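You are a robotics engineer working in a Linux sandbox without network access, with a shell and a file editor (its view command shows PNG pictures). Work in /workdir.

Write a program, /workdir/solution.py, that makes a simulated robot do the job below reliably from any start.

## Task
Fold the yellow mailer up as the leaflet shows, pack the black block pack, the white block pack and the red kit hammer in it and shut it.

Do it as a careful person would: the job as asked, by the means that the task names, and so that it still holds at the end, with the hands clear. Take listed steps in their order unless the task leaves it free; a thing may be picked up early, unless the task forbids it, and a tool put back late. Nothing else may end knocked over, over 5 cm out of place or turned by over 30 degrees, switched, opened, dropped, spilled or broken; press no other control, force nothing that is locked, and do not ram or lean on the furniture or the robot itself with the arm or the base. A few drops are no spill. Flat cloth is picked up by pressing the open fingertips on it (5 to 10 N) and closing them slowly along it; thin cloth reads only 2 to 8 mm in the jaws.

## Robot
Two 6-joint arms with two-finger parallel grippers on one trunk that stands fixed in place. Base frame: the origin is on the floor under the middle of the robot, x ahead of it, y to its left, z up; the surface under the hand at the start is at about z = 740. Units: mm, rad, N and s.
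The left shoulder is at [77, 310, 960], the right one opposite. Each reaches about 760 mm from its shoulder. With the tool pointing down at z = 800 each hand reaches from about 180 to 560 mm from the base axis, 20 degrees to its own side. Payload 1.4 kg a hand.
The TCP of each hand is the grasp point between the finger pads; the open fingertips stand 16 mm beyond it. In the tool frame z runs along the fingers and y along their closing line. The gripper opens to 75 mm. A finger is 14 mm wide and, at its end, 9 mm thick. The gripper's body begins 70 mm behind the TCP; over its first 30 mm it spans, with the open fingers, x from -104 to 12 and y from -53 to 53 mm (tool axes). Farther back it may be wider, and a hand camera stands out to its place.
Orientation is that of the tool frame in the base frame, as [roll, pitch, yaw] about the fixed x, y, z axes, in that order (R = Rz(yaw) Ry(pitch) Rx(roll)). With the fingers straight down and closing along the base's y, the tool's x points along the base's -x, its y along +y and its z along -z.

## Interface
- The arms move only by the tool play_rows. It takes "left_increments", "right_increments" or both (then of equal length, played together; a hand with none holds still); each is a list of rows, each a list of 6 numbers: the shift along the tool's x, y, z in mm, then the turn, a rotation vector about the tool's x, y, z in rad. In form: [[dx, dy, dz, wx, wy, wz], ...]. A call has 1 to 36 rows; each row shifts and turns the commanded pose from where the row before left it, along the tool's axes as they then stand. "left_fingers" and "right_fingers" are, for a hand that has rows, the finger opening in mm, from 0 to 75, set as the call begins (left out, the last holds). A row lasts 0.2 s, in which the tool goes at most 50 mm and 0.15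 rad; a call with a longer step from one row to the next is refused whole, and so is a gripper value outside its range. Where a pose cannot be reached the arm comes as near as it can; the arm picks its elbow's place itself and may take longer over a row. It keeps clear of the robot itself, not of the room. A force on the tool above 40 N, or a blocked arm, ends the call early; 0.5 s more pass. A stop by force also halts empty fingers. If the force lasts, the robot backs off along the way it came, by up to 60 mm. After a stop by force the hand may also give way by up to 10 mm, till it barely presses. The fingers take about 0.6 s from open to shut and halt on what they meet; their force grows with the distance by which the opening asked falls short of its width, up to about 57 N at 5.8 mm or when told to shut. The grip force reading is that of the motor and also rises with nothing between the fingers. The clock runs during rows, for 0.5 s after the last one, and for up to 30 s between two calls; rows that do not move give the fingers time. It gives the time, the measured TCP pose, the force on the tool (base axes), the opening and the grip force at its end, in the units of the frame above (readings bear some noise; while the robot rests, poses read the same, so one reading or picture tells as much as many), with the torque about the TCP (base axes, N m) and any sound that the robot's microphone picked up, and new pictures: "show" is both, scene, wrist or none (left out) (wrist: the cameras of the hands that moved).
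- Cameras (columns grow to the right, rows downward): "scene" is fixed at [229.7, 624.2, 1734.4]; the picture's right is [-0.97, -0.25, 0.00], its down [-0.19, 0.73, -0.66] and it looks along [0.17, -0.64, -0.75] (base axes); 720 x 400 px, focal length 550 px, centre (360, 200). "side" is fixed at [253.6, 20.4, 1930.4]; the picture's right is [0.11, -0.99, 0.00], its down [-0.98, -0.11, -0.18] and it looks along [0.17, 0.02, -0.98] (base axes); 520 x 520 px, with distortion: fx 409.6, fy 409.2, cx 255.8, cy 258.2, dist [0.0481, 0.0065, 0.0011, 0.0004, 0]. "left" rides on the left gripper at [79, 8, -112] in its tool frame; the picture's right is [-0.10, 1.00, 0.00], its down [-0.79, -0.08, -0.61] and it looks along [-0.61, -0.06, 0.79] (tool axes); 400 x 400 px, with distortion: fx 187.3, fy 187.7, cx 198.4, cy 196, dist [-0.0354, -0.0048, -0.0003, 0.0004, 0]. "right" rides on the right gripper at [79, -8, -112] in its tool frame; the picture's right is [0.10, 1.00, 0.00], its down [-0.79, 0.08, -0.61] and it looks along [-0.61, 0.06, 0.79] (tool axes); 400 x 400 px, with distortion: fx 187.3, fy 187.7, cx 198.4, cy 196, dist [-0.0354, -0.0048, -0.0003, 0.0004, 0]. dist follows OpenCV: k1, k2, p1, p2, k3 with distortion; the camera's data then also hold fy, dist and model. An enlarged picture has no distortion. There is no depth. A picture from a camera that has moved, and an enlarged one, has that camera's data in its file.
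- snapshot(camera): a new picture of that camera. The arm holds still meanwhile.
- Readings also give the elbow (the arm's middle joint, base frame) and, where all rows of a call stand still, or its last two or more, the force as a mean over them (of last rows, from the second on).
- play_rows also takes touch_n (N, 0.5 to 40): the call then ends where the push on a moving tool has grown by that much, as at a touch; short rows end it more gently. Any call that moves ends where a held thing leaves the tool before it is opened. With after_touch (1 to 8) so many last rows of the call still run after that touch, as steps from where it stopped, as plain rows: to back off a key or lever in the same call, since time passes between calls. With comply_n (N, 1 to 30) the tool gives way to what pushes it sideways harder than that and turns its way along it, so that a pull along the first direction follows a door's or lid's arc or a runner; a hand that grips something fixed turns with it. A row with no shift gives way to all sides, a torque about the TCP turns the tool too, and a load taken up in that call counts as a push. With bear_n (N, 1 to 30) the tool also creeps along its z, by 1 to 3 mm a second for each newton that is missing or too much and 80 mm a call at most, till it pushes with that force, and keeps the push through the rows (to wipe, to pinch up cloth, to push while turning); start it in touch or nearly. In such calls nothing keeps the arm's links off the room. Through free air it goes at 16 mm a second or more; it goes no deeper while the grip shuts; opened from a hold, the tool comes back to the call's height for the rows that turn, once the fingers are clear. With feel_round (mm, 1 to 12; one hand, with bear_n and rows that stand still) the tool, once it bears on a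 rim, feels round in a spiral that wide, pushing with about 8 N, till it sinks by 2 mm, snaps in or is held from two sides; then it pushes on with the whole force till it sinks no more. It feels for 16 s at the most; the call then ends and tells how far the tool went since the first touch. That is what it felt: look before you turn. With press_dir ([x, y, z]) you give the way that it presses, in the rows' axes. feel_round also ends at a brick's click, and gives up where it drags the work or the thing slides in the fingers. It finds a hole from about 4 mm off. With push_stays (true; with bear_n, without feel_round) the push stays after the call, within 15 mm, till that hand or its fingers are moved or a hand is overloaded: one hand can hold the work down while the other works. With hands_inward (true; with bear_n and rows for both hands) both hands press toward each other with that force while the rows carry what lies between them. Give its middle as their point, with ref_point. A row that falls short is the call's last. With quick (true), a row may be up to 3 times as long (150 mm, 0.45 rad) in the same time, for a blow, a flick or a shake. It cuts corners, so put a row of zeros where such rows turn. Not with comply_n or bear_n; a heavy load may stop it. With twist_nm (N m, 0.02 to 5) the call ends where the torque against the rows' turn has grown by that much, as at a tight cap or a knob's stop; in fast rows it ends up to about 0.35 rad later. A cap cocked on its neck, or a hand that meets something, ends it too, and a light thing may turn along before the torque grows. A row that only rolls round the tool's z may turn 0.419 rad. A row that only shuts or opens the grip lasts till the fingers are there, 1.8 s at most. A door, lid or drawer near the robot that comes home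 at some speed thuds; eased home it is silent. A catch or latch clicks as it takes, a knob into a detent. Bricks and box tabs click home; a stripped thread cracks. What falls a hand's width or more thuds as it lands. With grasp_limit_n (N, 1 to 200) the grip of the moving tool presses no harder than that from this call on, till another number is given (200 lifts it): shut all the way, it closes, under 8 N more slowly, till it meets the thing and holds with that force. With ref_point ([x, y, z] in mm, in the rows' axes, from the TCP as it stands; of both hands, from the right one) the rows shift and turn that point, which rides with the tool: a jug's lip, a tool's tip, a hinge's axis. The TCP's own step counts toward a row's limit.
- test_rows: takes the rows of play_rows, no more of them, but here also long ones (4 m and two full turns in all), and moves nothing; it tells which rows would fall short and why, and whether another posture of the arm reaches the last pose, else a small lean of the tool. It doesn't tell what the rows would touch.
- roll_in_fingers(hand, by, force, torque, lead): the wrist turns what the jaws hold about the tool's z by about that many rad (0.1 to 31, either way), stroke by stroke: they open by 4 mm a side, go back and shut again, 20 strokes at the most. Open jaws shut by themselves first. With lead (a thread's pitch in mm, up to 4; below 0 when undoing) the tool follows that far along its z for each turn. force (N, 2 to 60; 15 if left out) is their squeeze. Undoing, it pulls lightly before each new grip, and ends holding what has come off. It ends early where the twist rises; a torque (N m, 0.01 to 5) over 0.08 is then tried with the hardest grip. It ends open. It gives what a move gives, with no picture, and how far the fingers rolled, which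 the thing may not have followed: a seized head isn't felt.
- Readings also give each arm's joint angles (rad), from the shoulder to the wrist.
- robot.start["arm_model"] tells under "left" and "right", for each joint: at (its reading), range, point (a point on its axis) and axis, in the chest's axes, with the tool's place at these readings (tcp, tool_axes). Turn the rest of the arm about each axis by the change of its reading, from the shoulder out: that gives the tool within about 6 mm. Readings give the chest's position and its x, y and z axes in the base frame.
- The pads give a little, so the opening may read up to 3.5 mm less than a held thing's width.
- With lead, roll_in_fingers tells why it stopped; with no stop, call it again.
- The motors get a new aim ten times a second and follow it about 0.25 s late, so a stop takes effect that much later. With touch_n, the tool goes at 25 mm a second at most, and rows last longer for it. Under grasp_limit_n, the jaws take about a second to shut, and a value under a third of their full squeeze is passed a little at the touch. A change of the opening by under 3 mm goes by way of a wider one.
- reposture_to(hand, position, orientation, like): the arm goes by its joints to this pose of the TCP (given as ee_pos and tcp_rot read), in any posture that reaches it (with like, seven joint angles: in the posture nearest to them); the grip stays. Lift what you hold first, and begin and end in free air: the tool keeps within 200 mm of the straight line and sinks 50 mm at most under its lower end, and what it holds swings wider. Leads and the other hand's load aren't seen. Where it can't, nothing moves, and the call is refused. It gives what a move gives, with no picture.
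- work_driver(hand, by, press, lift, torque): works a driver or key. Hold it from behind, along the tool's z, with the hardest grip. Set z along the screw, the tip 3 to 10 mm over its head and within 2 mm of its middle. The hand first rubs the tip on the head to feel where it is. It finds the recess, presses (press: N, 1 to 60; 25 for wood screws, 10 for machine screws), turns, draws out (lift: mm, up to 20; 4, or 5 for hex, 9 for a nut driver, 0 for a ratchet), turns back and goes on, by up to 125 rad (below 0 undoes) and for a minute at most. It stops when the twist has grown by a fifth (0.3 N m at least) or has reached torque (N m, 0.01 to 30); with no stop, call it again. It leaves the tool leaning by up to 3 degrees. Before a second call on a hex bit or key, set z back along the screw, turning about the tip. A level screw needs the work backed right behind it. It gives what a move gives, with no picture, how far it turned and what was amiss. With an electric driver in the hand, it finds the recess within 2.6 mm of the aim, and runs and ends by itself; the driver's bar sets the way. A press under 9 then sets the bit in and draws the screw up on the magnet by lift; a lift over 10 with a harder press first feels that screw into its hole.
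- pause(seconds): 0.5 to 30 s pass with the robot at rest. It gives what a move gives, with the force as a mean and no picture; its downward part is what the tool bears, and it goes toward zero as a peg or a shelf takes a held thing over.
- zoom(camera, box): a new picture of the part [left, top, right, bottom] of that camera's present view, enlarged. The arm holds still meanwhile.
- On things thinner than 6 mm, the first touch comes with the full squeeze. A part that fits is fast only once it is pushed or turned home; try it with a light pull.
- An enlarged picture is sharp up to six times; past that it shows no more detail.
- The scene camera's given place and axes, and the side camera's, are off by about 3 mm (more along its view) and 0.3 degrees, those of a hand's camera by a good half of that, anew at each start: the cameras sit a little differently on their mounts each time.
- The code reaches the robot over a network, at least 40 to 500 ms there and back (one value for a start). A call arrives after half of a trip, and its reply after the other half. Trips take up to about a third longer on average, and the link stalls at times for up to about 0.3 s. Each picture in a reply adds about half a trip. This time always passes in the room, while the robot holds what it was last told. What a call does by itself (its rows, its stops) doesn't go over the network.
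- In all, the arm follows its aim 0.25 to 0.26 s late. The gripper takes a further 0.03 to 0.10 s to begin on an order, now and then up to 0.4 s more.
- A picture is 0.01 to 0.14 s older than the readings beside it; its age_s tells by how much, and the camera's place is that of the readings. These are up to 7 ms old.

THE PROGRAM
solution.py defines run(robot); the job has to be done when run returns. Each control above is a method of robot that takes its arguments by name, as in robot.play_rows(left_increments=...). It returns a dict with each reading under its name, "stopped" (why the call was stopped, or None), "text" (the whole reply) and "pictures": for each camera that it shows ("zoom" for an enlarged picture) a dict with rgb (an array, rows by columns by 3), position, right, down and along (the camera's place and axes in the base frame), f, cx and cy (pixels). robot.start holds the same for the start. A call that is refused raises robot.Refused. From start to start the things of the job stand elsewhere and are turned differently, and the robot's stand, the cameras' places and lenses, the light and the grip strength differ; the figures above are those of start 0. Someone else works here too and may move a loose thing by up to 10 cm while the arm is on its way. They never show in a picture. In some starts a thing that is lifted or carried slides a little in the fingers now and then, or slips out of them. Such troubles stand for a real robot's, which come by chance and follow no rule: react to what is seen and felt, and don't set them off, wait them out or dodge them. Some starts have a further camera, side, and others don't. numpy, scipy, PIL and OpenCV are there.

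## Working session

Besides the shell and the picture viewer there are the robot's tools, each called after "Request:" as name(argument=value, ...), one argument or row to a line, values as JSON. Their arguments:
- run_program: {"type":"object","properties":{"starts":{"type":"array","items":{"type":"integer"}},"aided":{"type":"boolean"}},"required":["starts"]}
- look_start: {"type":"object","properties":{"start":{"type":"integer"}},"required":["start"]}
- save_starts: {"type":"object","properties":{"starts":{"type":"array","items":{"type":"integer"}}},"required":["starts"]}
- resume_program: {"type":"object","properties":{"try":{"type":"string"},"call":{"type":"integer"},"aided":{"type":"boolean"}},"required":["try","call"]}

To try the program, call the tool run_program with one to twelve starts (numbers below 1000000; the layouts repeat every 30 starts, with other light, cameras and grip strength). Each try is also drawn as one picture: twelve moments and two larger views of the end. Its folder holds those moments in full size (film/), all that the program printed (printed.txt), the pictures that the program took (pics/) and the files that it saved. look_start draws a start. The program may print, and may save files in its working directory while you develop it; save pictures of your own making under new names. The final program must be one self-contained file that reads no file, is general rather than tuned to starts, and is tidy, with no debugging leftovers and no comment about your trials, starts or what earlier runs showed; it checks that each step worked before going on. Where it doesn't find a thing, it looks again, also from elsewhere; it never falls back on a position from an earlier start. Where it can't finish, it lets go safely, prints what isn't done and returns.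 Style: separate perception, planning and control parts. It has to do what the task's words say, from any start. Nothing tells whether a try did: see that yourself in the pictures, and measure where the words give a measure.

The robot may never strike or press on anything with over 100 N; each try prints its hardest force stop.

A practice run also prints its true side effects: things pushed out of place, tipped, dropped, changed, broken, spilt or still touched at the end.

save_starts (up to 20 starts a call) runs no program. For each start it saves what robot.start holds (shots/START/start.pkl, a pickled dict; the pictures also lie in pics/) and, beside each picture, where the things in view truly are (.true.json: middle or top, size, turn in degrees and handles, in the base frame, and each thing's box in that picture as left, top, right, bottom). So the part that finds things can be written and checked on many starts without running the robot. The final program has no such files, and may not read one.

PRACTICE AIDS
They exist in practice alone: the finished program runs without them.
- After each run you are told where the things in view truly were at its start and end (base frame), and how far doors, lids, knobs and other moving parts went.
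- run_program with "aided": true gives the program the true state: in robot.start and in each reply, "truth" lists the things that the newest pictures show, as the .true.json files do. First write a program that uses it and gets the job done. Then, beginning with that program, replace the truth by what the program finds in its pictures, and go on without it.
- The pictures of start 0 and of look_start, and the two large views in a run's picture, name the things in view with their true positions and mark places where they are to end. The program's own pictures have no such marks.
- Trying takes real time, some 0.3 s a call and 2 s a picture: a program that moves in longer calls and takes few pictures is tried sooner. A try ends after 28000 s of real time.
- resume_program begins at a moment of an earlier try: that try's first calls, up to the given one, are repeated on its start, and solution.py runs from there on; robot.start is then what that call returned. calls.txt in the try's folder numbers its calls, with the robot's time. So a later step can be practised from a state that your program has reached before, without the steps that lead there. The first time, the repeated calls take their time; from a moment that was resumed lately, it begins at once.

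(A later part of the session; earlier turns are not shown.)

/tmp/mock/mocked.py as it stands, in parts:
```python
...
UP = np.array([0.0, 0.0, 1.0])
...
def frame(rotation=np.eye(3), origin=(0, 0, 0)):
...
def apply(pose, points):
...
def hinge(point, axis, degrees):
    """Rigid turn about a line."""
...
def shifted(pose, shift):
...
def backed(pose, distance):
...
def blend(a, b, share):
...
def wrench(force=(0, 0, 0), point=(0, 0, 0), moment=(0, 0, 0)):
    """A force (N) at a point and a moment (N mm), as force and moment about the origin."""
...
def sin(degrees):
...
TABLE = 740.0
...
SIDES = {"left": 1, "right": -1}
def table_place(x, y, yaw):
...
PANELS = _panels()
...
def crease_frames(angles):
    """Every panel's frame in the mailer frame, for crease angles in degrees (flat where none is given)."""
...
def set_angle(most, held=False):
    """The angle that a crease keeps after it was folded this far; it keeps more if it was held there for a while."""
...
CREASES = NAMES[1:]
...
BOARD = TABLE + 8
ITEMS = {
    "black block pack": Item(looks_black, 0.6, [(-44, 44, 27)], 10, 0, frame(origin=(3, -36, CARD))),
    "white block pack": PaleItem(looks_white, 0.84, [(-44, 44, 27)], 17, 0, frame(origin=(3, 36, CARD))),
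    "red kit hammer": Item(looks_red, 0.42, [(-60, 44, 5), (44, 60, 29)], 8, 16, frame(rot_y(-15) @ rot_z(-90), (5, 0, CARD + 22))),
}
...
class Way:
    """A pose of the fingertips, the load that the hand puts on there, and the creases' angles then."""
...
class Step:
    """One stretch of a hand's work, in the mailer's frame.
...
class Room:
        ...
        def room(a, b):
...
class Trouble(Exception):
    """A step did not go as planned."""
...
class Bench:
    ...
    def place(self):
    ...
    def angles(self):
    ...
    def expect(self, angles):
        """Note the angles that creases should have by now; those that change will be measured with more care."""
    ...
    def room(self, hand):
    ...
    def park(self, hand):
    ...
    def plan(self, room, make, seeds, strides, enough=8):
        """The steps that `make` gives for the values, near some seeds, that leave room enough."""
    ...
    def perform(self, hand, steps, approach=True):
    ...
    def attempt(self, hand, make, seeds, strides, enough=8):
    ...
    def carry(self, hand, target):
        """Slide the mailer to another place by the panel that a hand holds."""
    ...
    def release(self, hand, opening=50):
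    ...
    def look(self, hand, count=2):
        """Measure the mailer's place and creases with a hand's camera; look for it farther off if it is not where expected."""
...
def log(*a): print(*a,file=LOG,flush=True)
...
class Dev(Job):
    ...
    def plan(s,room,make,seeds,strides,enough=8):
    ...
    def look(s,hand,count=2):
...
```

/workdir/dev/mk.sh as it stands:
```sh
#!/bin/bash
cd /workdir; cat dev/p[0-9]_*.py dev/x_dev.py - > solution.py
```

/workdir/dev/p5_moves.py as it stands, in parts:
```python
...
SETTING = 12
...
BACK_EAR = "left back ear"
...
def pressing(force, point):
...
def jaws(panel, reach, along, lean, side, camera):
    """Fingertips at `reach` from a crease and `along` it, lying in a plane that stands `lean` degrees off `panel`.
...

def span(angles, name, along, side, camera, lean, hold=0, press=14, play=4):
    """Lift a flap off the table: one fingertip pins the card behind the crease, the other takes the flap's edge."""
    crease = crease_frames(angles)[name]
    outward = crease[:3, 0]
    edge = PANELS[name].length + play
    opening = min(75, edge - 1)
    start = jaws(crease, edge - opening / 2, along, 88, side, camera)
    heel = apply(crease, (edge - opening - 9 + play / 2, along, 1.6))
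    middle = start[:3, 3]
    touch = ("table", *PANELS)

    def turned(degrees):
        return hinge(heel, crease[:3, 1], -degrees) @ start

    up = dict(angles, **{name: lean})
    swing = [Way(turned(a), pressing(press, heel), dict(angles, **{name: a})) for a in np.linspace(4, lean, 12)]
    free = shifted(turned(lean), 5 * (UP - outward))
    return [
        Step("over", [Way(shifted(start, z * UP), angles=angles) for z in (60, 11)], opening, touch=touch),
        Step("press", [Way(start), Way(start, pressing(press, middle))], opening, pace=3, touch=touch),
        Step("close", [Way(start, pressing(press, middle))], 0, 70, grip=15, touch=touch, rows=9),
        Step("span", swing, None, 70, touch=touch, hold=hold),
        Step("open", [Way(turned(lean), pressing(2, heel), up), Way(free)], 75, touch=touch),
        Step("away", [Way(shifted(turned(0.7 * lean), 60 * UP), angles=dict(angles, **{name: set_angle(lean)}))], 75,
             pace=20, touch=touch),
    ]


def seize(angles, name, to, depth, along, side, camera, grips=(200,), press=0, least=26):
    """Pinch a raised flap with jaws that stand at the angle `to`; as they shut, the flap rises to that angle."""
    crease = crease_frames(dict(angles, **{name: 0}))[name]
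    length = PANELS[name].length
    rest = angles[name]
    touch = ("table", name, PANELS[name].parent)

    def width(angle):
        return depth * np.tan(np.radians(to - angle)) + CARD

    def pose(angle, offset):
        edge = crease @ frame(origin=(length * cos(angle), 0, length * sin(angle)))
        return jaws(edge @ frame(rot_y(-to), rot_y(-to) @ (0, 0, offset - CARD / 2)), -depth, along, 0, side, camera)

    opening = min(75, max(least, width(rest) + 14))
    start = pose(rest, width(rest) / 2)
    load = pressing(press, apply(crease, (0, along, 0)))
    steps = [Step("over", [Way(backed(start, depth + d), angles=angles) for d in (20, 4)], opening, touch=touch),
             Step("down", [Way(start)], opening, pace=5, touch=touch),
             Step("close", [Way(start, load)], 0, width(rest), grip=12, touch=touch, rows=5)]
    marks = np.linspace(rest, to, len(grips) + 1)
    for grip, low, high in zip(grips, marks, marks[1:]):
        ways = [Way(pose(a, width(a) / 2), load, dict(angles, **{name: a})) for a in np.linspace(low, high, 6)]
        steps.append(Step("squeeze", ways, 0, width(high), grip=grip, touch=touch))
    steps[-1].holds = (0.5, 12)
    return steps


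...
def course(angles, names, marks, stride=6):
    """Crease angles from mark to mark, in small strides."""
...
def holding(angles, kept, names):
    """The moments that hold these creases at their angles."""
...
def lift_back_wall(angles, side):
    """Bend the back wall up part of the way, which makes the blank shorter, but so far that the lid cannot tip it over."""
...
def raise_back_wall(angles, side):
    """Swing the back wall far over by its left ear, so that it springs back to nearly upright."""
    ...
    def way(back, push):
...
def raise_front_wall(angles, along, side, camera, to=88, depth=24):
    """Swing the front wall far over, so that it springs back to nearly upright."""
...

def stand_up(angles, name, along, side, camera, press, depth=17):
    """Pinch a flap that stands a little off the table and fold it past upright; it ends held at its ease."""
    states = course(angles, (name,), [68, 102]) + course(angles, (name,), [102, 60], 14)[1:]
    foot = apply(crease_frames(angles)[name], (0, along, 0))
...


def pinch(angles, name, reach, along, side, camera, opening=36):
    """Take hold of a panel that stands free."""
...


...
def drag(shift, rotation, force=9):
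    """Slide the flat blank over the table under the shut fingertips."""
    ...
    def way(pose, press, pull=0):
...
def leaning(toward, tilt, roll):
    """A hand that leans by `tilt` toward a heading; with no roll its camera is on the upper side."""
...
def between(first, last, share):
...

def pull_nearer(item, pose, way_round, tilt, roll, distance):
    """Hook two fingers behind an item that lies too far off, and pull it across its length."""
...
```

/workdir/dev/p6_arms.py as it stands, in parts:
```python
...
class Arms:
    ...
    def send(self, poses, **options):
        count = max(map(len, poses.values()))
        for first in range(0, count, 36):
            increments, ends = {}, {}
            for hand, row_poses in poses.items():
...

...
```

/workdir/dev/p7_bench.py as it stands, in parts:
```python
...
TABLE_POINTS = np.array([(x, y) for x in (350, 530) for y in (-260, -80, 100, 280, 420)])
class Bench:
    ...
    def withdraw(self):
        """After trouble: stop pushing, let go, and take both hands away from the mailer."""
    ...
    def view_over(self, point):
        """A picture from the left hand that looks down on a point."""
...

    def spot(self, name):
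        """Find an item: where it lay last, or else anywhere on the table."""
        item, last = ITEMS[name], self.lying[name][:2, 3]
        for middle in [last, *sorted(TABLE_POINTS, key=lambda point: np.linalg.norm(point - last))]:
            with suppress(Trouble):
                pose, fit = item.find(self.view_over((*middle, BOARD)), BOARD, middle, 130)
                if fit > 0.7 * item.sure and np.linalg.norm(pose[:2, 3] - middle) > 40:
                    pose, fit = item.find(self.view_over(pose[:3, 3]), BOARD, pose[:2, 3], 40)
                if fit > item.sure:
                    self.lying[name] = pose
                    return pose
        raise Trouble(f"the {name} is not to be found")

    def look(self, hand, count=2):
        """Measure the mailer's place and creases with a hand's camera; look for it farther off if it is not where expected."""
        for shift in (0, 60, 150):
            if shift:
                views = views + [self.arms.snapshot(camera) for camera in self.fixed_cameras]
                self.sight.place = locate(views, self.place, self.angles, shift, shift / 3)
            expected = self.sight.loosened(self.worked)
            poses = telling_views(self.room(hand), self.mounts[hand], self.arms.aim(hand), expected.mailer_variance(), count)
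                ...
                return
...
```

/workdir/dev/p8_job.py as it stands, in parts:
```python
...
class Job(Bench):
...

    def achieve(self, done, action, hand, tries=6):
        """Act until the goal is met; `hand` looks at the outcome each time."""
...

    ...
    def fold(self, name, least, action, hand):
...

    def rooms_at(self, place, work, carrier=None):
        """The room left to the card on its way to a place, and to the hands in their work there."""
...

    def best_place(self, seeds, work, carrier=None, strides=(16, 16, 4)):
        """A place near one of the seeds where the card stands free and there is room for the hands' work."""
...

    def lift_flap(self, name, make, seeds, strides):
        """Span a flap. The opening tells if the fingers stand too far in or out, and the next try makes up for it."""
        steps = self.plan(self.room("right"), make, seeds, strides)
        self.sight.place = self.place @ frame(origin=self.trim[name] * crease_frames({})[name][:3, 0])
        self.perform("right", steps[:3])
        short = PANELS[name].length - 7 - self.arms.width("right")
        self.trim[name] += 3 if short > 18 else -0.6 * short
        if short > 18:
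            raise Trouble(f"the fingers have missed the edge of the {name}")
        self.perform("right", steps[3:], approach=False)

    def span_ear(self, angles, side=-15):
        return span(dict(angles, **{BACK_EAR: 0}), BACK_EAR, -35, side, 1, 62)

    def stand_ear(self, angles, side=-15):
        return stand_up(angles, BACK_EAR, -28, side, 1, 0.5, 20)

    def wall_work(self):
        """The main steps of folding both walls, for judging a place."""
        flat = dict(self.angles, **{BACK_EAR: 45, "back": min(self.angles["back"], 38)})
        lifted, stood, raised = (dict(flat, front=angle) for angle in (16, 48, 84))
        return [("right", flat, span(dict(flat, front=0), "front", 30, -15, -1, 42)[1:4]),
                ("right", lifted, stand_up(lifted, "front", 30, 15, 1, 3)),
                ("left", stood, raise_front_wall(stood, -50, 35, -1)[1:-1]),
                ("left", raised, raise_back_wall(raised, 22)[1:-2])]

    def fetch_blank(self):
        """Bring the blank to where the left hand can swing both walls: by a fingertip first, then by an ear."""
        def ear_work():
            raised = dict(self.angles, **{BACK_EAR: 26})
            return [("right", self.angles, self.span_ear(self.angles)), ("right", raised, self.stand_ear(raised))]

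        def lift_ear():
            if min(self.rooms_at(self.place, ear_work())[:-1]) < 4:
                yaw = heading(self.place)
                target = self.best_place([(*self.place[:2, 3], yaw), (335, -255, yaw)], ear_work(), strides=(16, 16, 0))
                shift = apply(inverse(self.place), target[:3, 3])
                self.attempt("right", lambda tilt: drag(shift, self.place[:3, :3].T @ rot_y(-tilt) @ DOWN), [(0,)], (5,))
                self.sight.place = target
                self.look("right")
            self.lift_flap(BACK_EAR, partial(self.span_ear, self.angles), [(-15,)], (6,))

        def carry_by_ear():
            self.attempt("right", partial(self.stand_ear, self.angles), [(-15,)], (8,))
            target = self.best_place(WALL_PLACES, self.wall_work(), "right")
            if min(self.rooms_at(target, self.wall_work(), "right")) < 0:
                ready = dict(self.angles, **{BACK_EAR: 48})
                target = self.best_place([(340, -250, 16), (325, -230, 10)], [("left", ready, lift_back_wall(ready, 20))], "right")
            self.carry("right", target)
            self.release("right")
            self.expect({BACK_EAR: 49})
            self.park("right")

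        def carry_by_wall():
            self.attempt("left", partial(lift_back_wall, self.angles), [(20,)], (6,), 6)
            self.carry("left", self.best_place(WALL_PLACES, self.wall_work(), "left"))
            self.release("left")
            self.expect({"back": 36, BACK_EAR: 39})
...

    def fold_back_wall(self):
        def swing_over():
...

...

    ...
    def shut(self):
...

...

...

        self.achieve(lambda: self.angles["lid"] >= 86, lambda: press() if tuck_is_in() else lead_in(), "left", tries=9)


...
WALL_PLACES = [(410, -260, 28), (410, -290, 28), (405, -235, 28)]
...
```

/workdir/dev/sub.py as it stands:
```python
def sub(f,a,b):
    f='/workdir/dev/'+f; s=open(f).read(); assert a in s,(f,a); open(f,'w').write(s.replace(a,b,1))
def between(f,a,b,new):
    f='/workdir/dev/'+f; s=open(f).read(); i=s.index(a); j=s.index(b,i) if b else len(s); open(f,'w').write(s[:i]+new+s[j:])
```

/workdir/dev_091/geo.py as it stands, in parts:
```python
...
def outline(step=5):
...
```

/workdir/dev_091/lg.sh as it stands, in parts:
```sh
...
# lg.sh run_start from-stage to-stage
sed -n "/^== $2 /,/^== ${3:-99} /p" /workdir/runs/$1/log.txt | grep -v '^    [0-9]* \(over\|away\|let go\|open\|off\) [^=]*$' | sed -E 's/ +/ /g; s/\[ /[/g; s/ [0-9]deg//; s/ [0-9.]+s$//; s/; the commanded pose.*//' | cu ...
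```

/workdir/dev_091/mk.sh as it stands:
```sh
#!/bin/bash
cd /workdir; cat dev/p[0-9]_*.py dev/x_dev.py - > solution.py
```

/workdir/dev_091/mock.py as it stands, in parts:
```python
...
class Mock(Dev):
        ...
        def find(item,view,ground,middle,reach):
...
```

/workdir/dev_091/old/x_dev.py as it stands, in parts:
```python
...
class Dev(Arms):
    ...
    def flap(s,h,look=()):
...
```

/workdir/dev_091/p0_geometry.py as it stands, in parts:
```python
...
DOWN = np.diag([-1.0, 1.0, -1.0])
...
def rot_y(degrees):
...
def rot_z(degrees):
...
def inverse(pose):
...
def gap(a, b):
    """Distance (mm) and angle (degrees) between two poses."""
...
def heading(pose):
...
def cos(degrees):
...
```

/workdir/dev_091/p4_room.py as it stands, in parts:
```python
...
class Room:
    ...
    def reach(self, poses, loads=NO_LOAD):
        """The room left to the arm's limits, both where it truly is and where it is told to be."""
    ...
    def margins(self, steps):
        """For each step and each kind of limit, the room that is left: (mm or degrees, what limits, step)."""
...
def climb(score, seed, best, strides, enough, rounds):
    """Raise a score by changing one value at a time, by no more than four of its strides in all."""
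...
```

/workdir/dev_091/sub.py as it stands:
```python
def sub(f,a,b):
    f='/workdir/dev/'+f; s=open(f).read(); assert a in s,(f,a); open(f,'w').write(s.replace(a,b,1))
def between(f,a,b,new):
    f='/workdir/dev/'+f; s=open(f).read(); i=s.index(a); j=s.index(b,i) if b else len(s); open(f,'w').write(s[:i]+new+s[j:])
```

```bash
cd /workdir/dev; cp -r /workdir/dev /workdir/dev_094; python3 - <<'E'
import sys; sys.path.insert(0,'/workdir/dev')
from sub import *
between('p5_moves.py','def span(','def seize(','''def span(angles, name, along, side, camera, lean, hold=0, play=6, press=14):
    """Lift a flap off the table: one fingertip pins the card behind the crease, the other takes the flap's edge.

    The outer finger lands `play` beyond the edge. While the fingers close or spread, a sideways push makes them inch inward."""
    crease = crease_frames(angles)[name]
    outward, length = crease[:3, 0], PANELS[name].length
    opening = min(75, length + 3)
    landing, start = (jaws(crease, reach, along, 88, side, camera) for reach in (length + play - opening / 2, length / 2 + 2))
    heel = apply(crease, (-6, along, 1.6))
    touch = ("table", *PANELS)

    def inching(push):
        return [Way(start, wrench(-push * outward - press * UP, start[:3, 3]))]

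    def turned(degrees):
        return hinge(heel, crease[:3, 1], -degrees) @ start

    up = dict(angles, **{name: lean})
    swing = [Way(turned(a), pressing(press, heel), dict(angles, **{name: a})) for a in np.linspace(4, lean, 12)]
    free = shifted(turned(lean), 5 * (UP - outward))
    return [
        Step("over", [Way(shifted(landing, z * UP), angles=angles) for z in (60, 11)], opening, touch=touch),
        Step("press", [Way(landing), Way(landing, pressing(press, landing[:3, 3]))], opening, pace=3, touch=touch),
        Step("close", inching(2), 0, 70, grip=15, touch=touch, rows=9),
        Step("spread", inching(5), length, touch=touch, rows=4),
        Step("span", swing, None, 70, touch=touch, hold=hold),
        Step("open", [Way(turned(lean), pressing(2, heel), up), Way(free)], 75, touch=touch),
        Step("away", [Way(shifted(turned(0.7 * lean), 60 * UP), angles=dict(angles, **{name: set_angle(lean)}))], 75,
             pace=20, touch=touch),
    ]


''')
sub('p5_moves.py','''    load = pressing(press, apply(crease, (0, along, 0)))
    steps = [Step("over", [Way(backed(start, depth + d)''','''    load = pressing(press, apply(crease, (0, along, 0))) / (to - rest)
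    steps = [Step("over", [Way(backed(start, depth + d)''')
sub('p5_moves.py','Step("close", [Way(start, load)], 0, width(rest), grip=12','Step("close", [Way(start)], 0, width(rest), grip=12')
sub('p5_moves.py','ways = [Way(pose(a, width(a) / 2), load, dict(','ways = [Way(pose(a, width(a) / 2), (a - rest) * load, dict(')
between('p5_moves.py','def stand_up(','def pinch(','''def stand_up(angles, name, along, side, camera, press, to):
    """Pinch a flap that stands a little off the table and fold it past upright; it ends held at its ease."""
    depth = np.clip(PANELS[name].length * sin(angles[name]) - 7, 17, 21)
    states = course(angles, (name,), [to, 102]) + course(angles, (name,), [102, 60], 14)[1:]
    foot = apply(crease_frames(angles)[name], (0, along, 0))
    loads = [holding(state, {name: 0 if i < 8 else 50}, (name,)) + pressing(press, foot) for i, state in enumerate(states)]
    return seize(angles, name, to, depth, along, side, camera, (24, 200), press=press) + [
        swing(name, states, PANELS[name].length - depth, along, side, camera, loads)]


''')
between('p8_job.py','    def lift_flap(','    def wall_work(','''    def lift_flap(self, name, make, seeds, strides):
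        """Span a flap. The opening tells how the fingers stand: too far out, and they inch inward; on the card, and the next try is wider."""
        over, press, close, spread, *lift = self.plan(self.room("right"), partial(make, play=self.play_at[name]), seeds, strides)
        self.perform("right", [over, press, close])
        for _ in range(3):
            if self.arms.width("right") < 25:
                self.play_at[name] += 3
                raise Trouble(f"the fingers have missed the edge of the {name}")
            if self.arms.width("right") < PANELS[name].length - 7:
                self.perform("right", [spread, close], approach=False)
        self.perform("right", lift, approach=False)

    def span_ear(self, side=-15, play=6):
        return span(dict(self.angles, **{BACK_EAR: 0}), BACK_EAR, -35, side, 1, 62, 0, play)

    def span_front(self, along=30, side=9, lean=46, play=6):
        return span(dict(self.angles, front=0), "front", along, side, -1, lean, SETTING, play)

    def stand_ear(self, angles, side=-15):
        return stand_up(angles, BACK_EAR, -28, side, 1, 0.5, 68)

''')
E
grep -n "span\|stand_up\|trim" p8_job.py | cut -c1-190
```

```text
14:        self.post, self.trim = None, dict.fromkeys(CREASES, 0.0)
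105:    def span_ear(self, side=-15, play=6):
106:        return span(dict(self.angles, **{BACK_EAR: 0}), BACK_EAR, -35, side, 1, 62, 0, play)
108:    def span_front(self, along=30, side=9, lean=46, play=6):
109:        return span(dict(self.angles, front=0), "front", along, side, -1, lean, SETTING, play)
112:        return stand_up(angles, BACK_EAR, -28, side, 1, 0.5, 68)
118:        return [("right", flat, span(dict(flat, front=0), "front", 30, -15, -1, 42)[1:4]),
119:                ("right", lifted, stand_up(lifted, "front", 30, 15, 1, 3)),
127:            return [("right", self.angles, self.span_ear(self.angles)), ("right", raised, self.stand_ear(raised))]
137:            self.lift_flap(BACK_EAR, partial(self.span_ear, self.angles), [(-15,)], (6,))
166:            self.lift_flap("front", lambda along, side: span(dict(self.angles, front=0), "front", along, side, -1, 42, 5), [(45, -15)], (5, 6))
171:            self.attempt("right", lambda along, side: stand_up(self.angles, "front", along, side, 1, 3), [(45, 15)], (5, 6))
```

```bash
cd /workdir/dev; python3 - <<'E'
import sys; sys.path.insert(0,'/workdir/dev')
from sub import *
between('p5_moves.py','def stand_up(','def pinch(','''def stand_up(angles, name, along, side, camera, press, to):
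    """Pinch a flap that stands a little off the table and fold it past upright; it ends held at its ease."""
    depth = np.clip(PANELS[name].length * sin(angles[name]) - 7, 17, 21)
    there, back = course(angles, (name,), [to, 102]), course(angles, (name,), [102, 60], 14)[1:]
    down = pressing(press, apply(crease_frames(angles)[name], (0, along, 0)))
    loads = [holding(state, {name: kept}, (name,)) + down for part, kept in ((there, 0), (back, 50)) for state in part]
    return seize(angles, name, to, depth, along, side, camera, (24, 200), press=press) + [
        swing(name, there + back, PANELS[name].length - depth, along, side, camera, loads)]


def span_ear(angles, side=-15, play=6):
    return span(dict(angles, **{BACK_EAR: 0}), BACK_EAR, -35, side, 1, 62, 0, play)


def stand_ear(angles, side=-15):
    return stand_up(angles, BACK_EAR, -28, side, 1, 0.5, 68)


def span_front(angles, along=30, side=0, play=6):
    return span(dict(angles, front=0), "front", along, side, -1, 46, SETTING, play)


def stand_front(angles, along=30, side=15):
    return stand_up(angles, "front", along, side, 1, 3, 66)


''')
between('p8_job.py','    def span_ear(','    def fold_back_wall(','''    def wall_work(self):
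        """The main steps of folding both walls, for judging a place."""
        flat = dict(self.angles, **{BACK_EAR: 45, "back": min(self.angles["back"], 38)})
        lifted, stood, raised = (dict(flat, front=angle) for angle in (22, 48, 84))
        work = [("right", flat, span_front(flat)[1:5]), ("right", lifted, stand_front(lifted)),
                ("left", stood, raise_front_wall(stood, -50, 35, -1)[1:-1]), ("left", raised, raise_back_wall(raised, 22)[1:-2])]
        return work[np.searchsorted((9, 36, 72), self.angles["front"]):]

    def fetch_blank(self):
        """Bring the blank to where the left hand can swing both walls: by a fingertip first, then by an ear."""
        def ear_work():
            raised = dict(self.angles, **{BACK_EAR: 26})
            return [("right", self.angles, span_ear(self.angles)), ("right", raised, stand_ear(raised))]

        def lift_ear():
            if min(self.rooms_at(self.place, ear_work())[:-1]) < 4:
                yaw = heading(self.place)
                target = self.best_place([(*self.place[:2, 3], yaw), (335, -255, yaw)], ear_work(), strides=(16, 16, 0))
                shift = apply(inverse(self.place), target[:3, 3])
                self.attempt("right", lambda tilt: drag(shift, self.place[:3, :3].T @ rot_y(-tilt) @ DOWN), [(0,)], (5,))
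                self.sight.place = target
                self.look("right")
            self.lift_flap(BACK_EAR, span_ear, [(-15,)], (6,))

        def carry_by_ear():
            self.attempt("right", partial(stand_ear, self.angles), [(-15,)], (8,))
            target = self.best_place(WALL_PLACES, self.wall_work(), "right")
            if min(self.rooms_at(target, self.wall_work(), "right")) < 0:
                ready = dict(self.angles, **{BACK_EAR: 48})
                target = self.best_place([(340, -250, 16), (325, -230, 10)], [("left", ready, lift_back_wall(ready, 20))], "right")
            self.carry("right", target)
            self.release("right")
            self.expect({BACK_EAR: 49})
            self.park("right")

        self.climb(BACK_EAR, {14: (lift_ear, "right"), 36: (carry_by_ear, "left")})
        self.bring_into_reach()

    def bring_into_reach(self):
        """If the blank does not lie right for what is left of folding its walls, carry it there by the back wall."""
        def carry_by_wall():
            self.park("right")
            self.attempt("left", partial(lift_back_wall, self.angles), [(20,)], (6,), 6)
            self.carry("left", self.best_place(WALL_PLACES, self.wall_work(), "left"))
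            self.release("left")
            self.expect({"back": 36, BACK_EAR: 39})

        self.achieve(lambda: min(self.rooms_at(self.place, self.wall_work())[:-1]) > -4, carry_by_wall, "left")

    def fold_front_wall(self):
        def lift():
            self.bring_into_reach()
            self.park("left")
            self.lift_flap("front", span_front, [(40, 0)], (5, 6))
            self.expect({"front": 23})

        def stand():
            self.bring_into_reach()
            self.park("left")
            self.attempt("right", partial(stand_front, self.angles), [(45, 15)], (5, 6))
            self.release("right")
            self.expect({"front": 49})
            self.park("right")

        def swing_over():
            self.bring_into_reach()
            self.attempt("left", lambda along, side: raise_front_wall(self.angles, along, side, -1), [(-50, 35)], (6, 5), 6)
            self.release("left")
            self.expect({"front": 86, "left front ear": -13, "right front ear": -13})

        self.climb("front", {16: (lift, "right"), 36: (stand, "left"), 72: (swing_over, "left")})

''')
sub('p8_job.py','''    def rooms_at(''','''    def climb(self, name, rungs):
        """Fold a crease in several goes; each has the angle that it should bring, its action and the hand that looks afterwards."""
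        for least, (action, hand) in rungs.items():
            self.fold(name, least, action, hand)

    def rooms_at(''')
sub('p8_job.py','self.post, self.trim = None, dict.fromkeys(CREASES, 0.0)','self.post, self.play_at = None, dict.fromkeys(CREASES, 6)')
sub('p8_job.py','partial(make, play=self.play_at[name])','partial(make, self.angles, play=self.play_at[name])')
E
grep -n "def search" -A26 p0_geometry.py p4_room.py | cut -c1-170 | head -40
```

```text
p4_room.py:270:def search(score, seeds, strides, enough, rounds=4):
p4_room.py-271-    """Values near one of the seeds, the most promising first, that score enough, or else as much as can be found."""
p4_room.py-272-    found = []
p4_room.py-273-    for first, seed in sorted(((score(*seed), tuple(seed)) for seed in seeds), reverse=True)[:3]:
p4_room.py-274-        found.append(climb(score, seed, first, strides, enough, rounds))
p4_room.py-275-        if max(found)[0] > enough - 4:
p4_room.py-276-            break
p4_room.py-277-    return max(found)[::-1]
p4_room.py-278-
p4_room.py-279-
p4_room.py-280-def soft_least(values, width=2.0):
p4_room.py-281-    """A little under the least of the values; it rises when any of the lowest does."""
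p4_room.py-282-    values = np.array(values)
p4_room.py-283-    return values.min() - width * np.log(np.exp((values.min() - values) / width).sum())
```

```bash
cd /workdir/dev; python3 - <<'E'
import sys; sys.path.insert(0,'/workdir/dev')
from sub import *
between('p8_job.py','    def climb(','    def rooms_at(','')
sub('p8_job.py','''        self.climb(BACK_EAR, {14: (lift_ear, "right"), 36: (carry_by_ear, "left")})
''','''        self.fold(BACK_EAR, 16, lift_ear, "right")
        self.fold(BACK_EAR, 36, carry_by_ear, "left")
''')
sub('p8_job.py','''        self.climb("front", {16: (lift, "right"), 36: (stand, "left"), 72: (swing_over, "left")})
''','''        self.fold("front", 16, lift, "right")
        self.fold("front", 36, stand, "left")
        self.fold("front", 72, swing_over, "left")
''')
sub('p8_job.py','np.searchsorted((9, 36, 72), self.angles["front"])','np.searchsorted((16, 36, 72), self.angles["front"])')
sub('p8_job.py','def achieve(self, done, action, hand, tries=6)','def achieve(self, done, action, hand, tries=8)')
sub('p8_job.py','"left", tries=9)','"left", tries=10)')
sub('p8_job.py','''            self.expect({"back": 36, BACK_EAR: 39})

        self.achieve(lambda''','''            self.expect({"back": 36, BACK_EAR: 39})

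        self.achieve(lambda''')
# items: one general pull
between('p5_moves.py','def pull_nearer(','\0','''def pull_by(side, opening, distance, rotation):
    """Hook two fingers behind an item's side and pull; `side` is a frame at that side's foot whose x points the way."""
    behind = 8 + abs(rotation[:, :2].T @ side[:3, 0]) @ (7, opening / 2 + 9) + 14 * abs(rotation[:, 2] @ side[:3, 0]) / -rotation[2, 2]
    start = frame(rotation, apply(side, (-behind, 0, 4 + abs(rotation[2, :2]) @ (7, opening / 2 + 9))))
    end, touch = shifted(start, (distance + 8) * side[:3, 0]), ("table", "clutter")
    clear = shifted(end, -10 * side[:3, 0])
    return [Step("over", [Way(shifted(start, 50 * UP))], opening, touch=touch),
            Step("down", [Way(start)], opening, pace=6, touch=touch),
            Step("pull", [Way(blend(start, end, share)) for share in (0.3, 0.6, 1)], opening, pace=6, touch=touch),
            Step("away", [Way(clear), Way(shifted(clear, 50 * UP))], opening, touch=touch)]
''') if False else None
E
cat sub.py; tail -14 p5_moves.py | head -3; grep -n "things" p4_room.py
```

```text
def sub(f,a,b):
    f='/workdir/dev/'+f; s=open(f).read(); assert a in s,(f,a); open(f,'w').write(s.replace(a,b,1))
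def between(f,a,b,new):
    f='/workdir/dev/'+f; s=open(f).read(); i=s.index(a); j=s.index(b,i) if b else len(s); open(f,'w').write(s[:i]+new+s[j:])
            Step("away", [Way(blend(grip, high, share)) for share in (0.3, 1)], opening, touch=touch)]


58:    """What one arm has to keep clear of: the card, the robot, the clutter, the other arm and the things to pack."""
60:    def __init__(self, errors, place, angles, clutter, arm=NO_BALLS, things=NO_BALLS):
62:        self.clutter, self.arm, self.things = clutter, arm, things
76:        if len(self.things):
77:            gaps.append((ball_gap(balls, self.things), "a thing"))
```

```bash
cd /workdir/runs; for d in 094_start6[13467] 094_start7[179]; do echo $d $(grep -h "plan l \[\]" $d/log.txt | sed -E 's/ +plan l \[\] //; s/ [0-9.]+s$//; s/ \|.*/;/'); done; for d in 094_start6[13467] 094_start7[179]; do echo $d $(grep -c TROUBLE $d/log.txt) $(grep -h "look" $d/log.txt | tail -1 | cut -c1-110) $(grep -ci "leant" $d/log.txt); done; grep -h TROUBLE 094_start6[13467]/log.txt 094_start7[179]/log.txt | cut -c1-120
```

```text
094_start61 5 right inner@open; 4 a thing@open; 6 a thing@open;
094_start63 5 right inner@open; 4 a thing@open; 5 a thing@open;
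094_start64 5 right inner@open; 4 a thing@open; 6 a thing@open;
094_start66 5 right inner@open; 4 a thing@open; 6 a thing@open; 6 left outer@down;
094_start67 5 right inner@open; 5 a thing@open; 6 a thing@open;
094_start71 5 right inner@open; 5 a thing@open; 5 a thing@open;
094_start77 5 right inner@open; 4 a thing@open; 6 a thing@open;
094_start79 5 right inner@open; 4 a thing@open; 6 a thing@open; 6 a thing@open;
094_start61 0 502 t1415 look l (385,-90,-2.4) 0.76 d(0,1,0.6) L=88[89] T=86[90] rt=84[81] 0
094_start63 0 489 t1309 look l (397,-95,0.0) 0.75 d(2,1,-0.3) L=89[91] T=85[89] lt=84[81] 0
094_start64 0 475 t1204 look l (388,-94,-2.0) 0.84 d(1,-1,0.4) L=87[89] T=85[91] rt=84[81] 0
094_start66 1 504 t1402 look l (393,-92,-0.9) 0.87 d(1,-1,0.1) L=88[89] T=86[90] rt=84[81] 0
094_start67 0 495 t1289 look l (407,-99,-1.5) 0.75 d(3,-1,-0.1) L=89[91] T=87[89] rt=84[80] 0
094_start71 0 515 t1328 look l (453,-116,-19.9) 0.79 d(3,2,0.1) L=90[90] T=87[90] lt=84[81] 0
094_start77 0 466 t1197 look l (393,-92,-1.3) 0.75 d(2,1,0.2) L=88[88] T=89[91] rt=84[80] 0
094_start79 3 571 t1474 look l (392,-90,-2.0) 0.79 d(3,0,-0.4) L=89[89] T=87[91] rt=84[81] 0
365 TROUBLE the left fingers do not hold what they should
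132 TROUBLE the fingers have missed the edge of the front
159 TROUBLE the fingers have missed the edge of the front
432 TROUBLE the left fingers do not hold what they should
```

```bash
cd /workdir/dev; python3 - <<'E'
import sys; sys.path.insert(0,'/workdir/dev')
from sub import *
between('p5_moves.py','def pull_nearer(',None,'''def pull(side, distance, opening, toward, tilt, roll):
    """Hook the fingers behind an item and pull it; `side` is a frame at the foot of its side, and its x points the way."""
    start = side @ frame(leaning(toward, tilt, roll), (-15 - 14 * np.tan(np.radians(tilt)) * max(cos(toward), 0), 0, 4 + 7 * sin(tilt)))
    end, touch = shifted(start, (distance + 8) * side[:3, 0]), ("table", "clutter")
    clear = shifted(end, -10 * side[:3, 0])
    return [Step("over", [Way(shifted(start, 50 * UP))], opening, touch=touch),
            Step("down", [Way(start)], opening, pace=6, touch=touch),
            Step("pull", [Way(blend(start, end, share)) for share in (0.3, 0.6, 1)], opening, pace=6, touch=touch),
            Step("away", [Way(clear), Way(shifted(clear, 50 * UP))], opening, touch=touch)]


def pull_across(item, pose, goal, tilt, roll):
    """Pull an item that lies too far off across its length, toward a point."""
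    way_round = np.sign(pose[:3, 1] @ (goal - pose[:3, 3]))
    return pull(pose @ frame(rot_z(90 * way_round), (item.grip_at, -way_round * item.width / 2, 0)), 40, 40, 0, tilt, roll)


def pull_along(item, pose, goal, tilt, roll):
    """Pull an item out from beside its neighbour along its length, toward a point."""
    way_round = np.sign(pose[:3, 0] @ (goal - pose[:3, 3]))
    side = pose @ frame(rot_z(90 - 90 * way_round), (-way_round * item.outline[:, 0].max(), 0, 0))
    x, y, _ = apply(inverse(side), goal)
    return pull(side, 60, 0, np.degrees(np.arctan2(y, x)), tilt, roll)
''')
between('p8_job.py','            if min(room.reach(self.place @ step.ways[0].pose)','            self.perform("left", self.plan(room, lambda: steps +','''            too_far = min(room.reach(self.place @ step.ways[0].pose) for step in steps) < 4
            if too_far or min(gap for gap, what, _ in room.margins(steps) if what == "a thing") < 1:
                move = partial(pull_across if too_far else pull_along, item, local, apply(inverse(self.place), (60, 300, TABLE)))
                self.perform("left", self.plan(room, move, [(34, 180), (34, 0)], (4, 15), 5))
                return None
''')
E
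grep -n "BASE\|60, 300\|SHOULDER" p0_geometry.py p4_room.py | head -5; sed -n 58,84p p4_room.py
```

```text
p0_geometry.py:189:    wrist = tip[..., :3, :] @ (-44, 0, -182.3, 1) - (60, 300 * SIGN[hand], 960)
p0_geometry.py:220:        foot = frame(origin=(60, 300 * SIGN[hand], 920))
p4_room.py:9:SHOULDERS = np.array([(65, y, z, 75) for y in (-300, 300) for z in (900, 930, 960, 990)])
p4_room.py:48:    return min((np.linalg.norm(outside, axis=-1) - balls[..., 3]).min() - 10, ball_gap(balls, SHOULDERS))
    """What one arm has to keep clear of: the card, the robot, the clutter, the other arm and the things to pack."""

    def __init__(self, errors, place, angles, clutter, arm=NO_BALLS, things=NO_BALLS):
        self.hand, self.errors, self.place, self.angles = errors.hand, errors, place, angles
        self.clutter, self.arm, self.things = clutter, arm, things

    def changed(self, **changes):
        room = copy(self)
        vars(room).update(changes)
        return room

    def gaps(self, balls, states, touch=()):
        gaps = [(body_gap(balls[:, :HAND_COUNT]), "the robot"),
                card_gap(moved_balls(inverse(self.place), balls), states, touch)]
        if self.clutter:
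            gaps.append((self.clutter.gap(balls[:, FINGER_COUNT * ("clutter" in touch):]), "clutter"))
        if len(self.arm):
            gaps.append((ball_gap(balls, self.arm) - 15, "the other arm"))
        if len(self.things):
            gaps.append((ball_gap(balls, self.things), "a thing"))
        return gaps

    def reach(self, poses, loads=NO_LOAD):
        """The room left to the arm's limits, both where it truly is and where it is told to be."""
        told = forward(self.hand, self.errors.motor_joints(poses, loads))
        return np.minimum(reach_margin(self.hand, poses), reach_margin(self.hand, told))
```

```bash
cd /workdir/dev; python3 - <<'E'
import sys; sys.path.insert(0,'/workdir/dev')
from sub import *
between('p7_bench.py','    def spot(','    def look(','''    def spot(self, name):
        """Find an item: where it lay last, or else anywhere on the table. Its neighbours are noted anew too."""
        item, last = ITEMS[name], self.lying[name][:2, 3]
        for middle in [last, *sorted(TABLE_POINTS, key=lambda point: np.linalg.norm(point - last))]:
            with suppress(Trouble):
                view = self.view_over((*middle, BOARD))
                pose, fit = item.find(view, BOARD, middle, 130)
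                if fit > 0.7 * item.sure and np.linalg.norm(pose[:2, 3] - middle) > 40:
                    view = self.view_over(pose[:3, 3])
                    pose, fit = item.find(view, BOARD, pose[:2, 3], 40)
                if fit > item.sure:
                    for other in list(ITEMS)[list(ITEMS).index(name) + 1:]:
                        found, fit = ITEMS[other].find(view, BOARD, self.lying[other][:2, 3], 100)
                        if fit > ITEMS[other].sure:
                            self.lying[other] = found
                    self.lying[name] = pose
                    return pose
        raise Trouble(f"the {name} is not to be found")

''')
E
./mk.sh <<'E'
def run(robot):
    d=Dev(robot); d.verbose=2; d.work(0,0)
    if d.lying["black block pack"][0,3]>610 and d.lying["black block pack"][1,3]<130:
        d.sight.place=table_place(380,-140,-18)
        d.sight.angles={**d.angles,'front':90,'back':90,**{f'{s} {p}':90 for s in SIDES for p in ('front ear','back ear','outer','top','inner')}}
        d.look=lambda *a:None
        n=[0]
        def achieve(done,action,hand):
            for i in range(4):
                before=dict(d.lying)
                try: action()
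                except Trouble as t: log('TROUBLE',t); d.withdraw()
                if any(p[2,3]<745 and before[k][2,3]>745 for k,p in d.lying.items()): break
        d.achieve=achieve
        d.work(8,9)
    else:
        f=d.fold
        d.fold=lambda name,least,*a: None if least==72 else f(name,least,*a)
        d.work(1,2)
    d.withdraw()
E
LAST=2 timeout 500 python3 mock.py 0 2>&1 | tail -22 | cut -c1-150
```

```text
#### start 0
== 0 finding the mailer call 0 t0 cpu0
start (382,-214,-8.0) 260.0 810.0
== 1 bringing the blank into reach call 2 t4 cpu0
  place (335,-255,-8.0) slide 33  1.1s
9 look r (335,-255,-8.0) 
FAILED AssertionError(('row', [-6.2076264355253254, 19.152372280416856, -7.379329013158792, -0.15278080213690884, -0.015321174204074882, 0.03468863584
    ~~~~~~~~~^^^^^^^^^^^^^^^^^^^^^^^^^^^^^^^^^^^^^^^^^^^^^^^^^^^^^^^^^^^^^^^^^^^^^^^^^^^^^^^^^^^^^^^^^^^
  File "/tmp/mock/mocked.py", line 1856, in send
    reply = self.call("play_rows", **increments, **options)
  File "/workdir/dev/mock.py", line 14, in call
    for r in k.get(h+'_increments',()): assert np.linalg.norm(r[:3])<50 and np.linalg.norm(r[3:])<.15,('row',r)
                                               ^^^^^^^^^^^^^^^^^^^^^^^^^^^^^^^^^^^^^^^^^^^^^^^^^^^^^^
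AssertionError: ('row', [-6.2076264355253254, 19.152372280416856, -7.379329013158792, -0.15278080213690884, -0.015321174204074882, 0.03468863584219774
```

```bash
cd /workdir/dev; cat mock.py | cut -c1-220 | head -50; ls /tmp/mock; grep -n "1856" /dev/null; tail -12 /tmp/mock/log.txt | cut -c1-160
```

```text
import sys,os,glob,json,pickle,time
os.makedirs('/tmp/mock',exist_ok=True); os.chdir('/tmp/mock')
src=''.join(open(f).read() for f in sorted(glob.glob('/workdir/dev/p[0-9]_*.py')))+open('/workdir/dev/x_dev.py').read()
open('/tmp/mock/mocked.py','w').write(src); exec(compile(src,'/tmp/mock/mocked.py','exec'))
LOG=sys.stdout
class Fake(DevArms):
    def call(s,control,**k):
        s.n+=1
        if control=='pause': s.reply['time']+=k['seconds']
        if control=='play_rows':
            s.reply['time']+=.7+.2*max(len(k.get(h+'_increments',())) for h in HANDS)
            for h in HANDS:
                if h+'_fingers' in k: s.reply[h+'_width']=k[h+'_fingers']
                for r in k.get(h+'_increments',()): assert np.linalg.norm(r[:3])<50 and np.linalg.norm(r[3:])<.15,('row',r)
                if reach_margin(h,s.command[h])<2: log('   REACH',h[0],s.n,'%.0f'%reach_margin(h,s.command[h]))
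        return dict(s.reply,stopped=None,text='')
    def joints(s,h): return solve_joints(h,s.aim(h))[0]
    def play(s,place,**steps):
        steps={h:copy(st) for h,st in steps.items()}; w={h:st.width for h,st in steps.items()}
        for st in steps.values(): st.holds=None
        super().play(place,**steps)
        for h in w:
            if w[h] is not None: s.reply[h+'_width']=w[h]
        if any(st.name=='seat' for st in steps.values()) : s.heard+='click click'
        if any(st.name=='press' and st.ways[-1].pose[2,3]>70 for st in steps.values()) : s.heard+='click'
    def realign(s,h): pass
    def snapshot(s,c): s.reply['time']+=.5
Arms=Fake
class Mock(Dev):
    def save(s,n): pass
    def zoom(s,*a): pass
    def survey(s):
        m=s.T['yellow mailer']; s.sight.place=table_place(*m['centre'][:2],m['yaw']+90)
        s.clutter=Clutter(s.first_views,s.place); 
        for h in HANDS: s.arms.glide(h,[PARK[h]])
        s.lying={n:frame(rot_z(s.T[n]['yaw']),(*s.T[n]['centre'][:2],748)) for n in ITEMS}
        def find(item,view,ground,middle,reach):
            n=[k for k,v in ITEMS.items() if v is item][0]
            return (s.lying[n] if reach!=25 else frame(origin=(*middle,ground))),1
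        Item.find=find
        log('start',pl(s.place),s.clutter.edge,s.clutter.back)
    def play(s,**steps):
        super().play(**steps)
        for st in steps.values():
            if st.name=='pull':
                d=s.place[:3,:3]@(st.ways[-1].pose-st.ways[0].pose)[:3,3]; p=s.arms.tip('left'); n=min(s.lying,key=lambda n:np.linalg.norm((s.lying[n]-p)[:3,3])); s.lying[n]=shifted(s.lying[n],40*unit(d)); log('PULL',n)
    def look(s,hand,count=2):
        a=s.sight.angles
        if s.arms.heard.count('click'): pass
        if s.real_looks:
log.txt
mocked.py
s0.pkl
s64.pkl
survey.pkl
```

```bash
cd /workdir/dev; python3 - <<'E'
import sys; sys.path.insert(0,'/workdir/dev')
from sub import *
sub('p6_arms.py','''        count = max(map(len, poses.values()))
        for first in range(0, count, 36):
''','''        """Play commanded poses as rows; a step that is too long for one row is split."""
        pairs = {hand: list(zip([self.command[hand], *rows], rows)) for hand, rows in poses.items()}
        splits = np.max([[1 + int(max(np.divide(gap(*pair), (46, 8.4)))) for pair in rows] for rows in pairs.values()], 0)
        poses = {hand: [blend(*pair, part / count) for pair, count in zip(rows, splits) for part in range(1, count + 1)]
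                 for hand, rows in pairs.items()}
        for first in range(0, splits.sum(), 36):
''')
E
grep -n "def blend" -A6 p0_geometry.py; grep -n "def gap" -A4 p0_geometry.py; LAST=2 timeout 500 python3 mock.py 0 2>&1 | tail -22 | cut -c1-150
```

```text
86:def blend(a, b, share):
87-    step = cv2.Rodrigues(rotvec(a[:3, :3].T @ b[:3, :3]) * share)[0]
88-    return frame(a[:3, :3] @ step, a[:3, 3] + share * (b[:3, 3] - a[:3, 3]))
89-
90-
91-def gap(a, b):
92-    """Distance (mm) and angle (degrees) between two poses."""
91:def gap(a, b):
92-    """Distance (mm) and angle (degrees) between two poses."""
93-    cosine = (np.trace(a[:3, :3].T @ b[:3, :3]) - 1) / 2
94-    return np.linalg.norm(a[:3, 3] - b[:3, 3]), np.degrees(np.arccos(np.clip(cosine, -1, 1)))
95-
#### start 0
== 0 finding the mailer call 0 t0 cpu0
start (382,-214,-8.0) 260.0 810.0
== 1 bringing the blank into reach call 2 t4 cpu0
  place (335,-255,-8.0) slide 33  1.0s
9 look r (335,-255,-8.0) 
18 look r (335,-255,-8.0) lbe=28
  place (410,-260,28.0) slide 6 1 the arm's softness@span | 3 table@swing 12.6s
31 look l (410,-260,28.0) lbe=49
== 2 folding up the front wall call 31 t80 cpu18
42 look r (410,-260,28.0) F=23
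  plan r [29. 15.] 3 reach@over | 5 reach@close 1.4s
54 look l (410,-260,28.0) F=49
66 look l (410,-260,28.0) F=86 lfe=-13 rfe=-13
== end call 66 t193 cpu26
```

```bash
cd /workdir/dev; python3 - <<'E'
import sys; sys.path.insert(0,'/workdir/dev')
from sub import *
sub('p5_moves.py','def span_front(angles, along=30, side=0, play=6)','def span_front(angles, along=30, side=9, play=6)')
sub('p8_job.py','span_front, [(40, 0)], (5, 6))','span_front, [(40, 6)], (5, 2))')
E
./mk.sh <<'E'
def run(robot):
    d=Dev(robot); d.verbose=2; d.work(0,0)
    if d.lying["black block pack"][0,3]>610 and d.lying["black block pack"][1,3]<130:
        d.sight.place=table_place(380,-140,-18)
        d.sight.angles={**d.angles,'front':90,'back':90,**{f'{s} {p}':90 for s in SIDES for p in ('front ear','back ear','outer','top','inner')}}
        d.look=lambda *a:None
        def achieve(done,action,hand):
            for i in range(4):
                before=dict(d.lying)
                try: action()
                except Trouble as t: log('TROUBLE',t); d.withdraw()
                if any(p[2,3]<745 and before[k][2,3]>745 for k,p in d.lying.items()): break
        d.achieve=achieve
        d.work(8,9)
    else:
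        f=d.fold
        d.fold=lambda name,least,*a: None if least==72 else f(name,least,*a)
        d.work(1,2)
    d.withdraw()
E
LAST=2 timeout 500 python3 mock.py 0 2>&1 | tail -8 | cut -c1-150
```

```text
  place (410,-260,28.0) slide 6 3 table@swing | 3 reach@over 11.4s
31 look l (410,-260,28.0) lbe=49
== 2 folding up the front wall call 31 t80 cpu17
42 look r (410,-260,28.0) F=23
  plan r [29. 15.] 3 reach@over | 5 reach@close 1.0s
54 look l (410,-260,28.0) F=49
66 look l (410,-260,28.0) F=86 lfe=-13 rfe=-13
== end call 66 t193 cpu23
```

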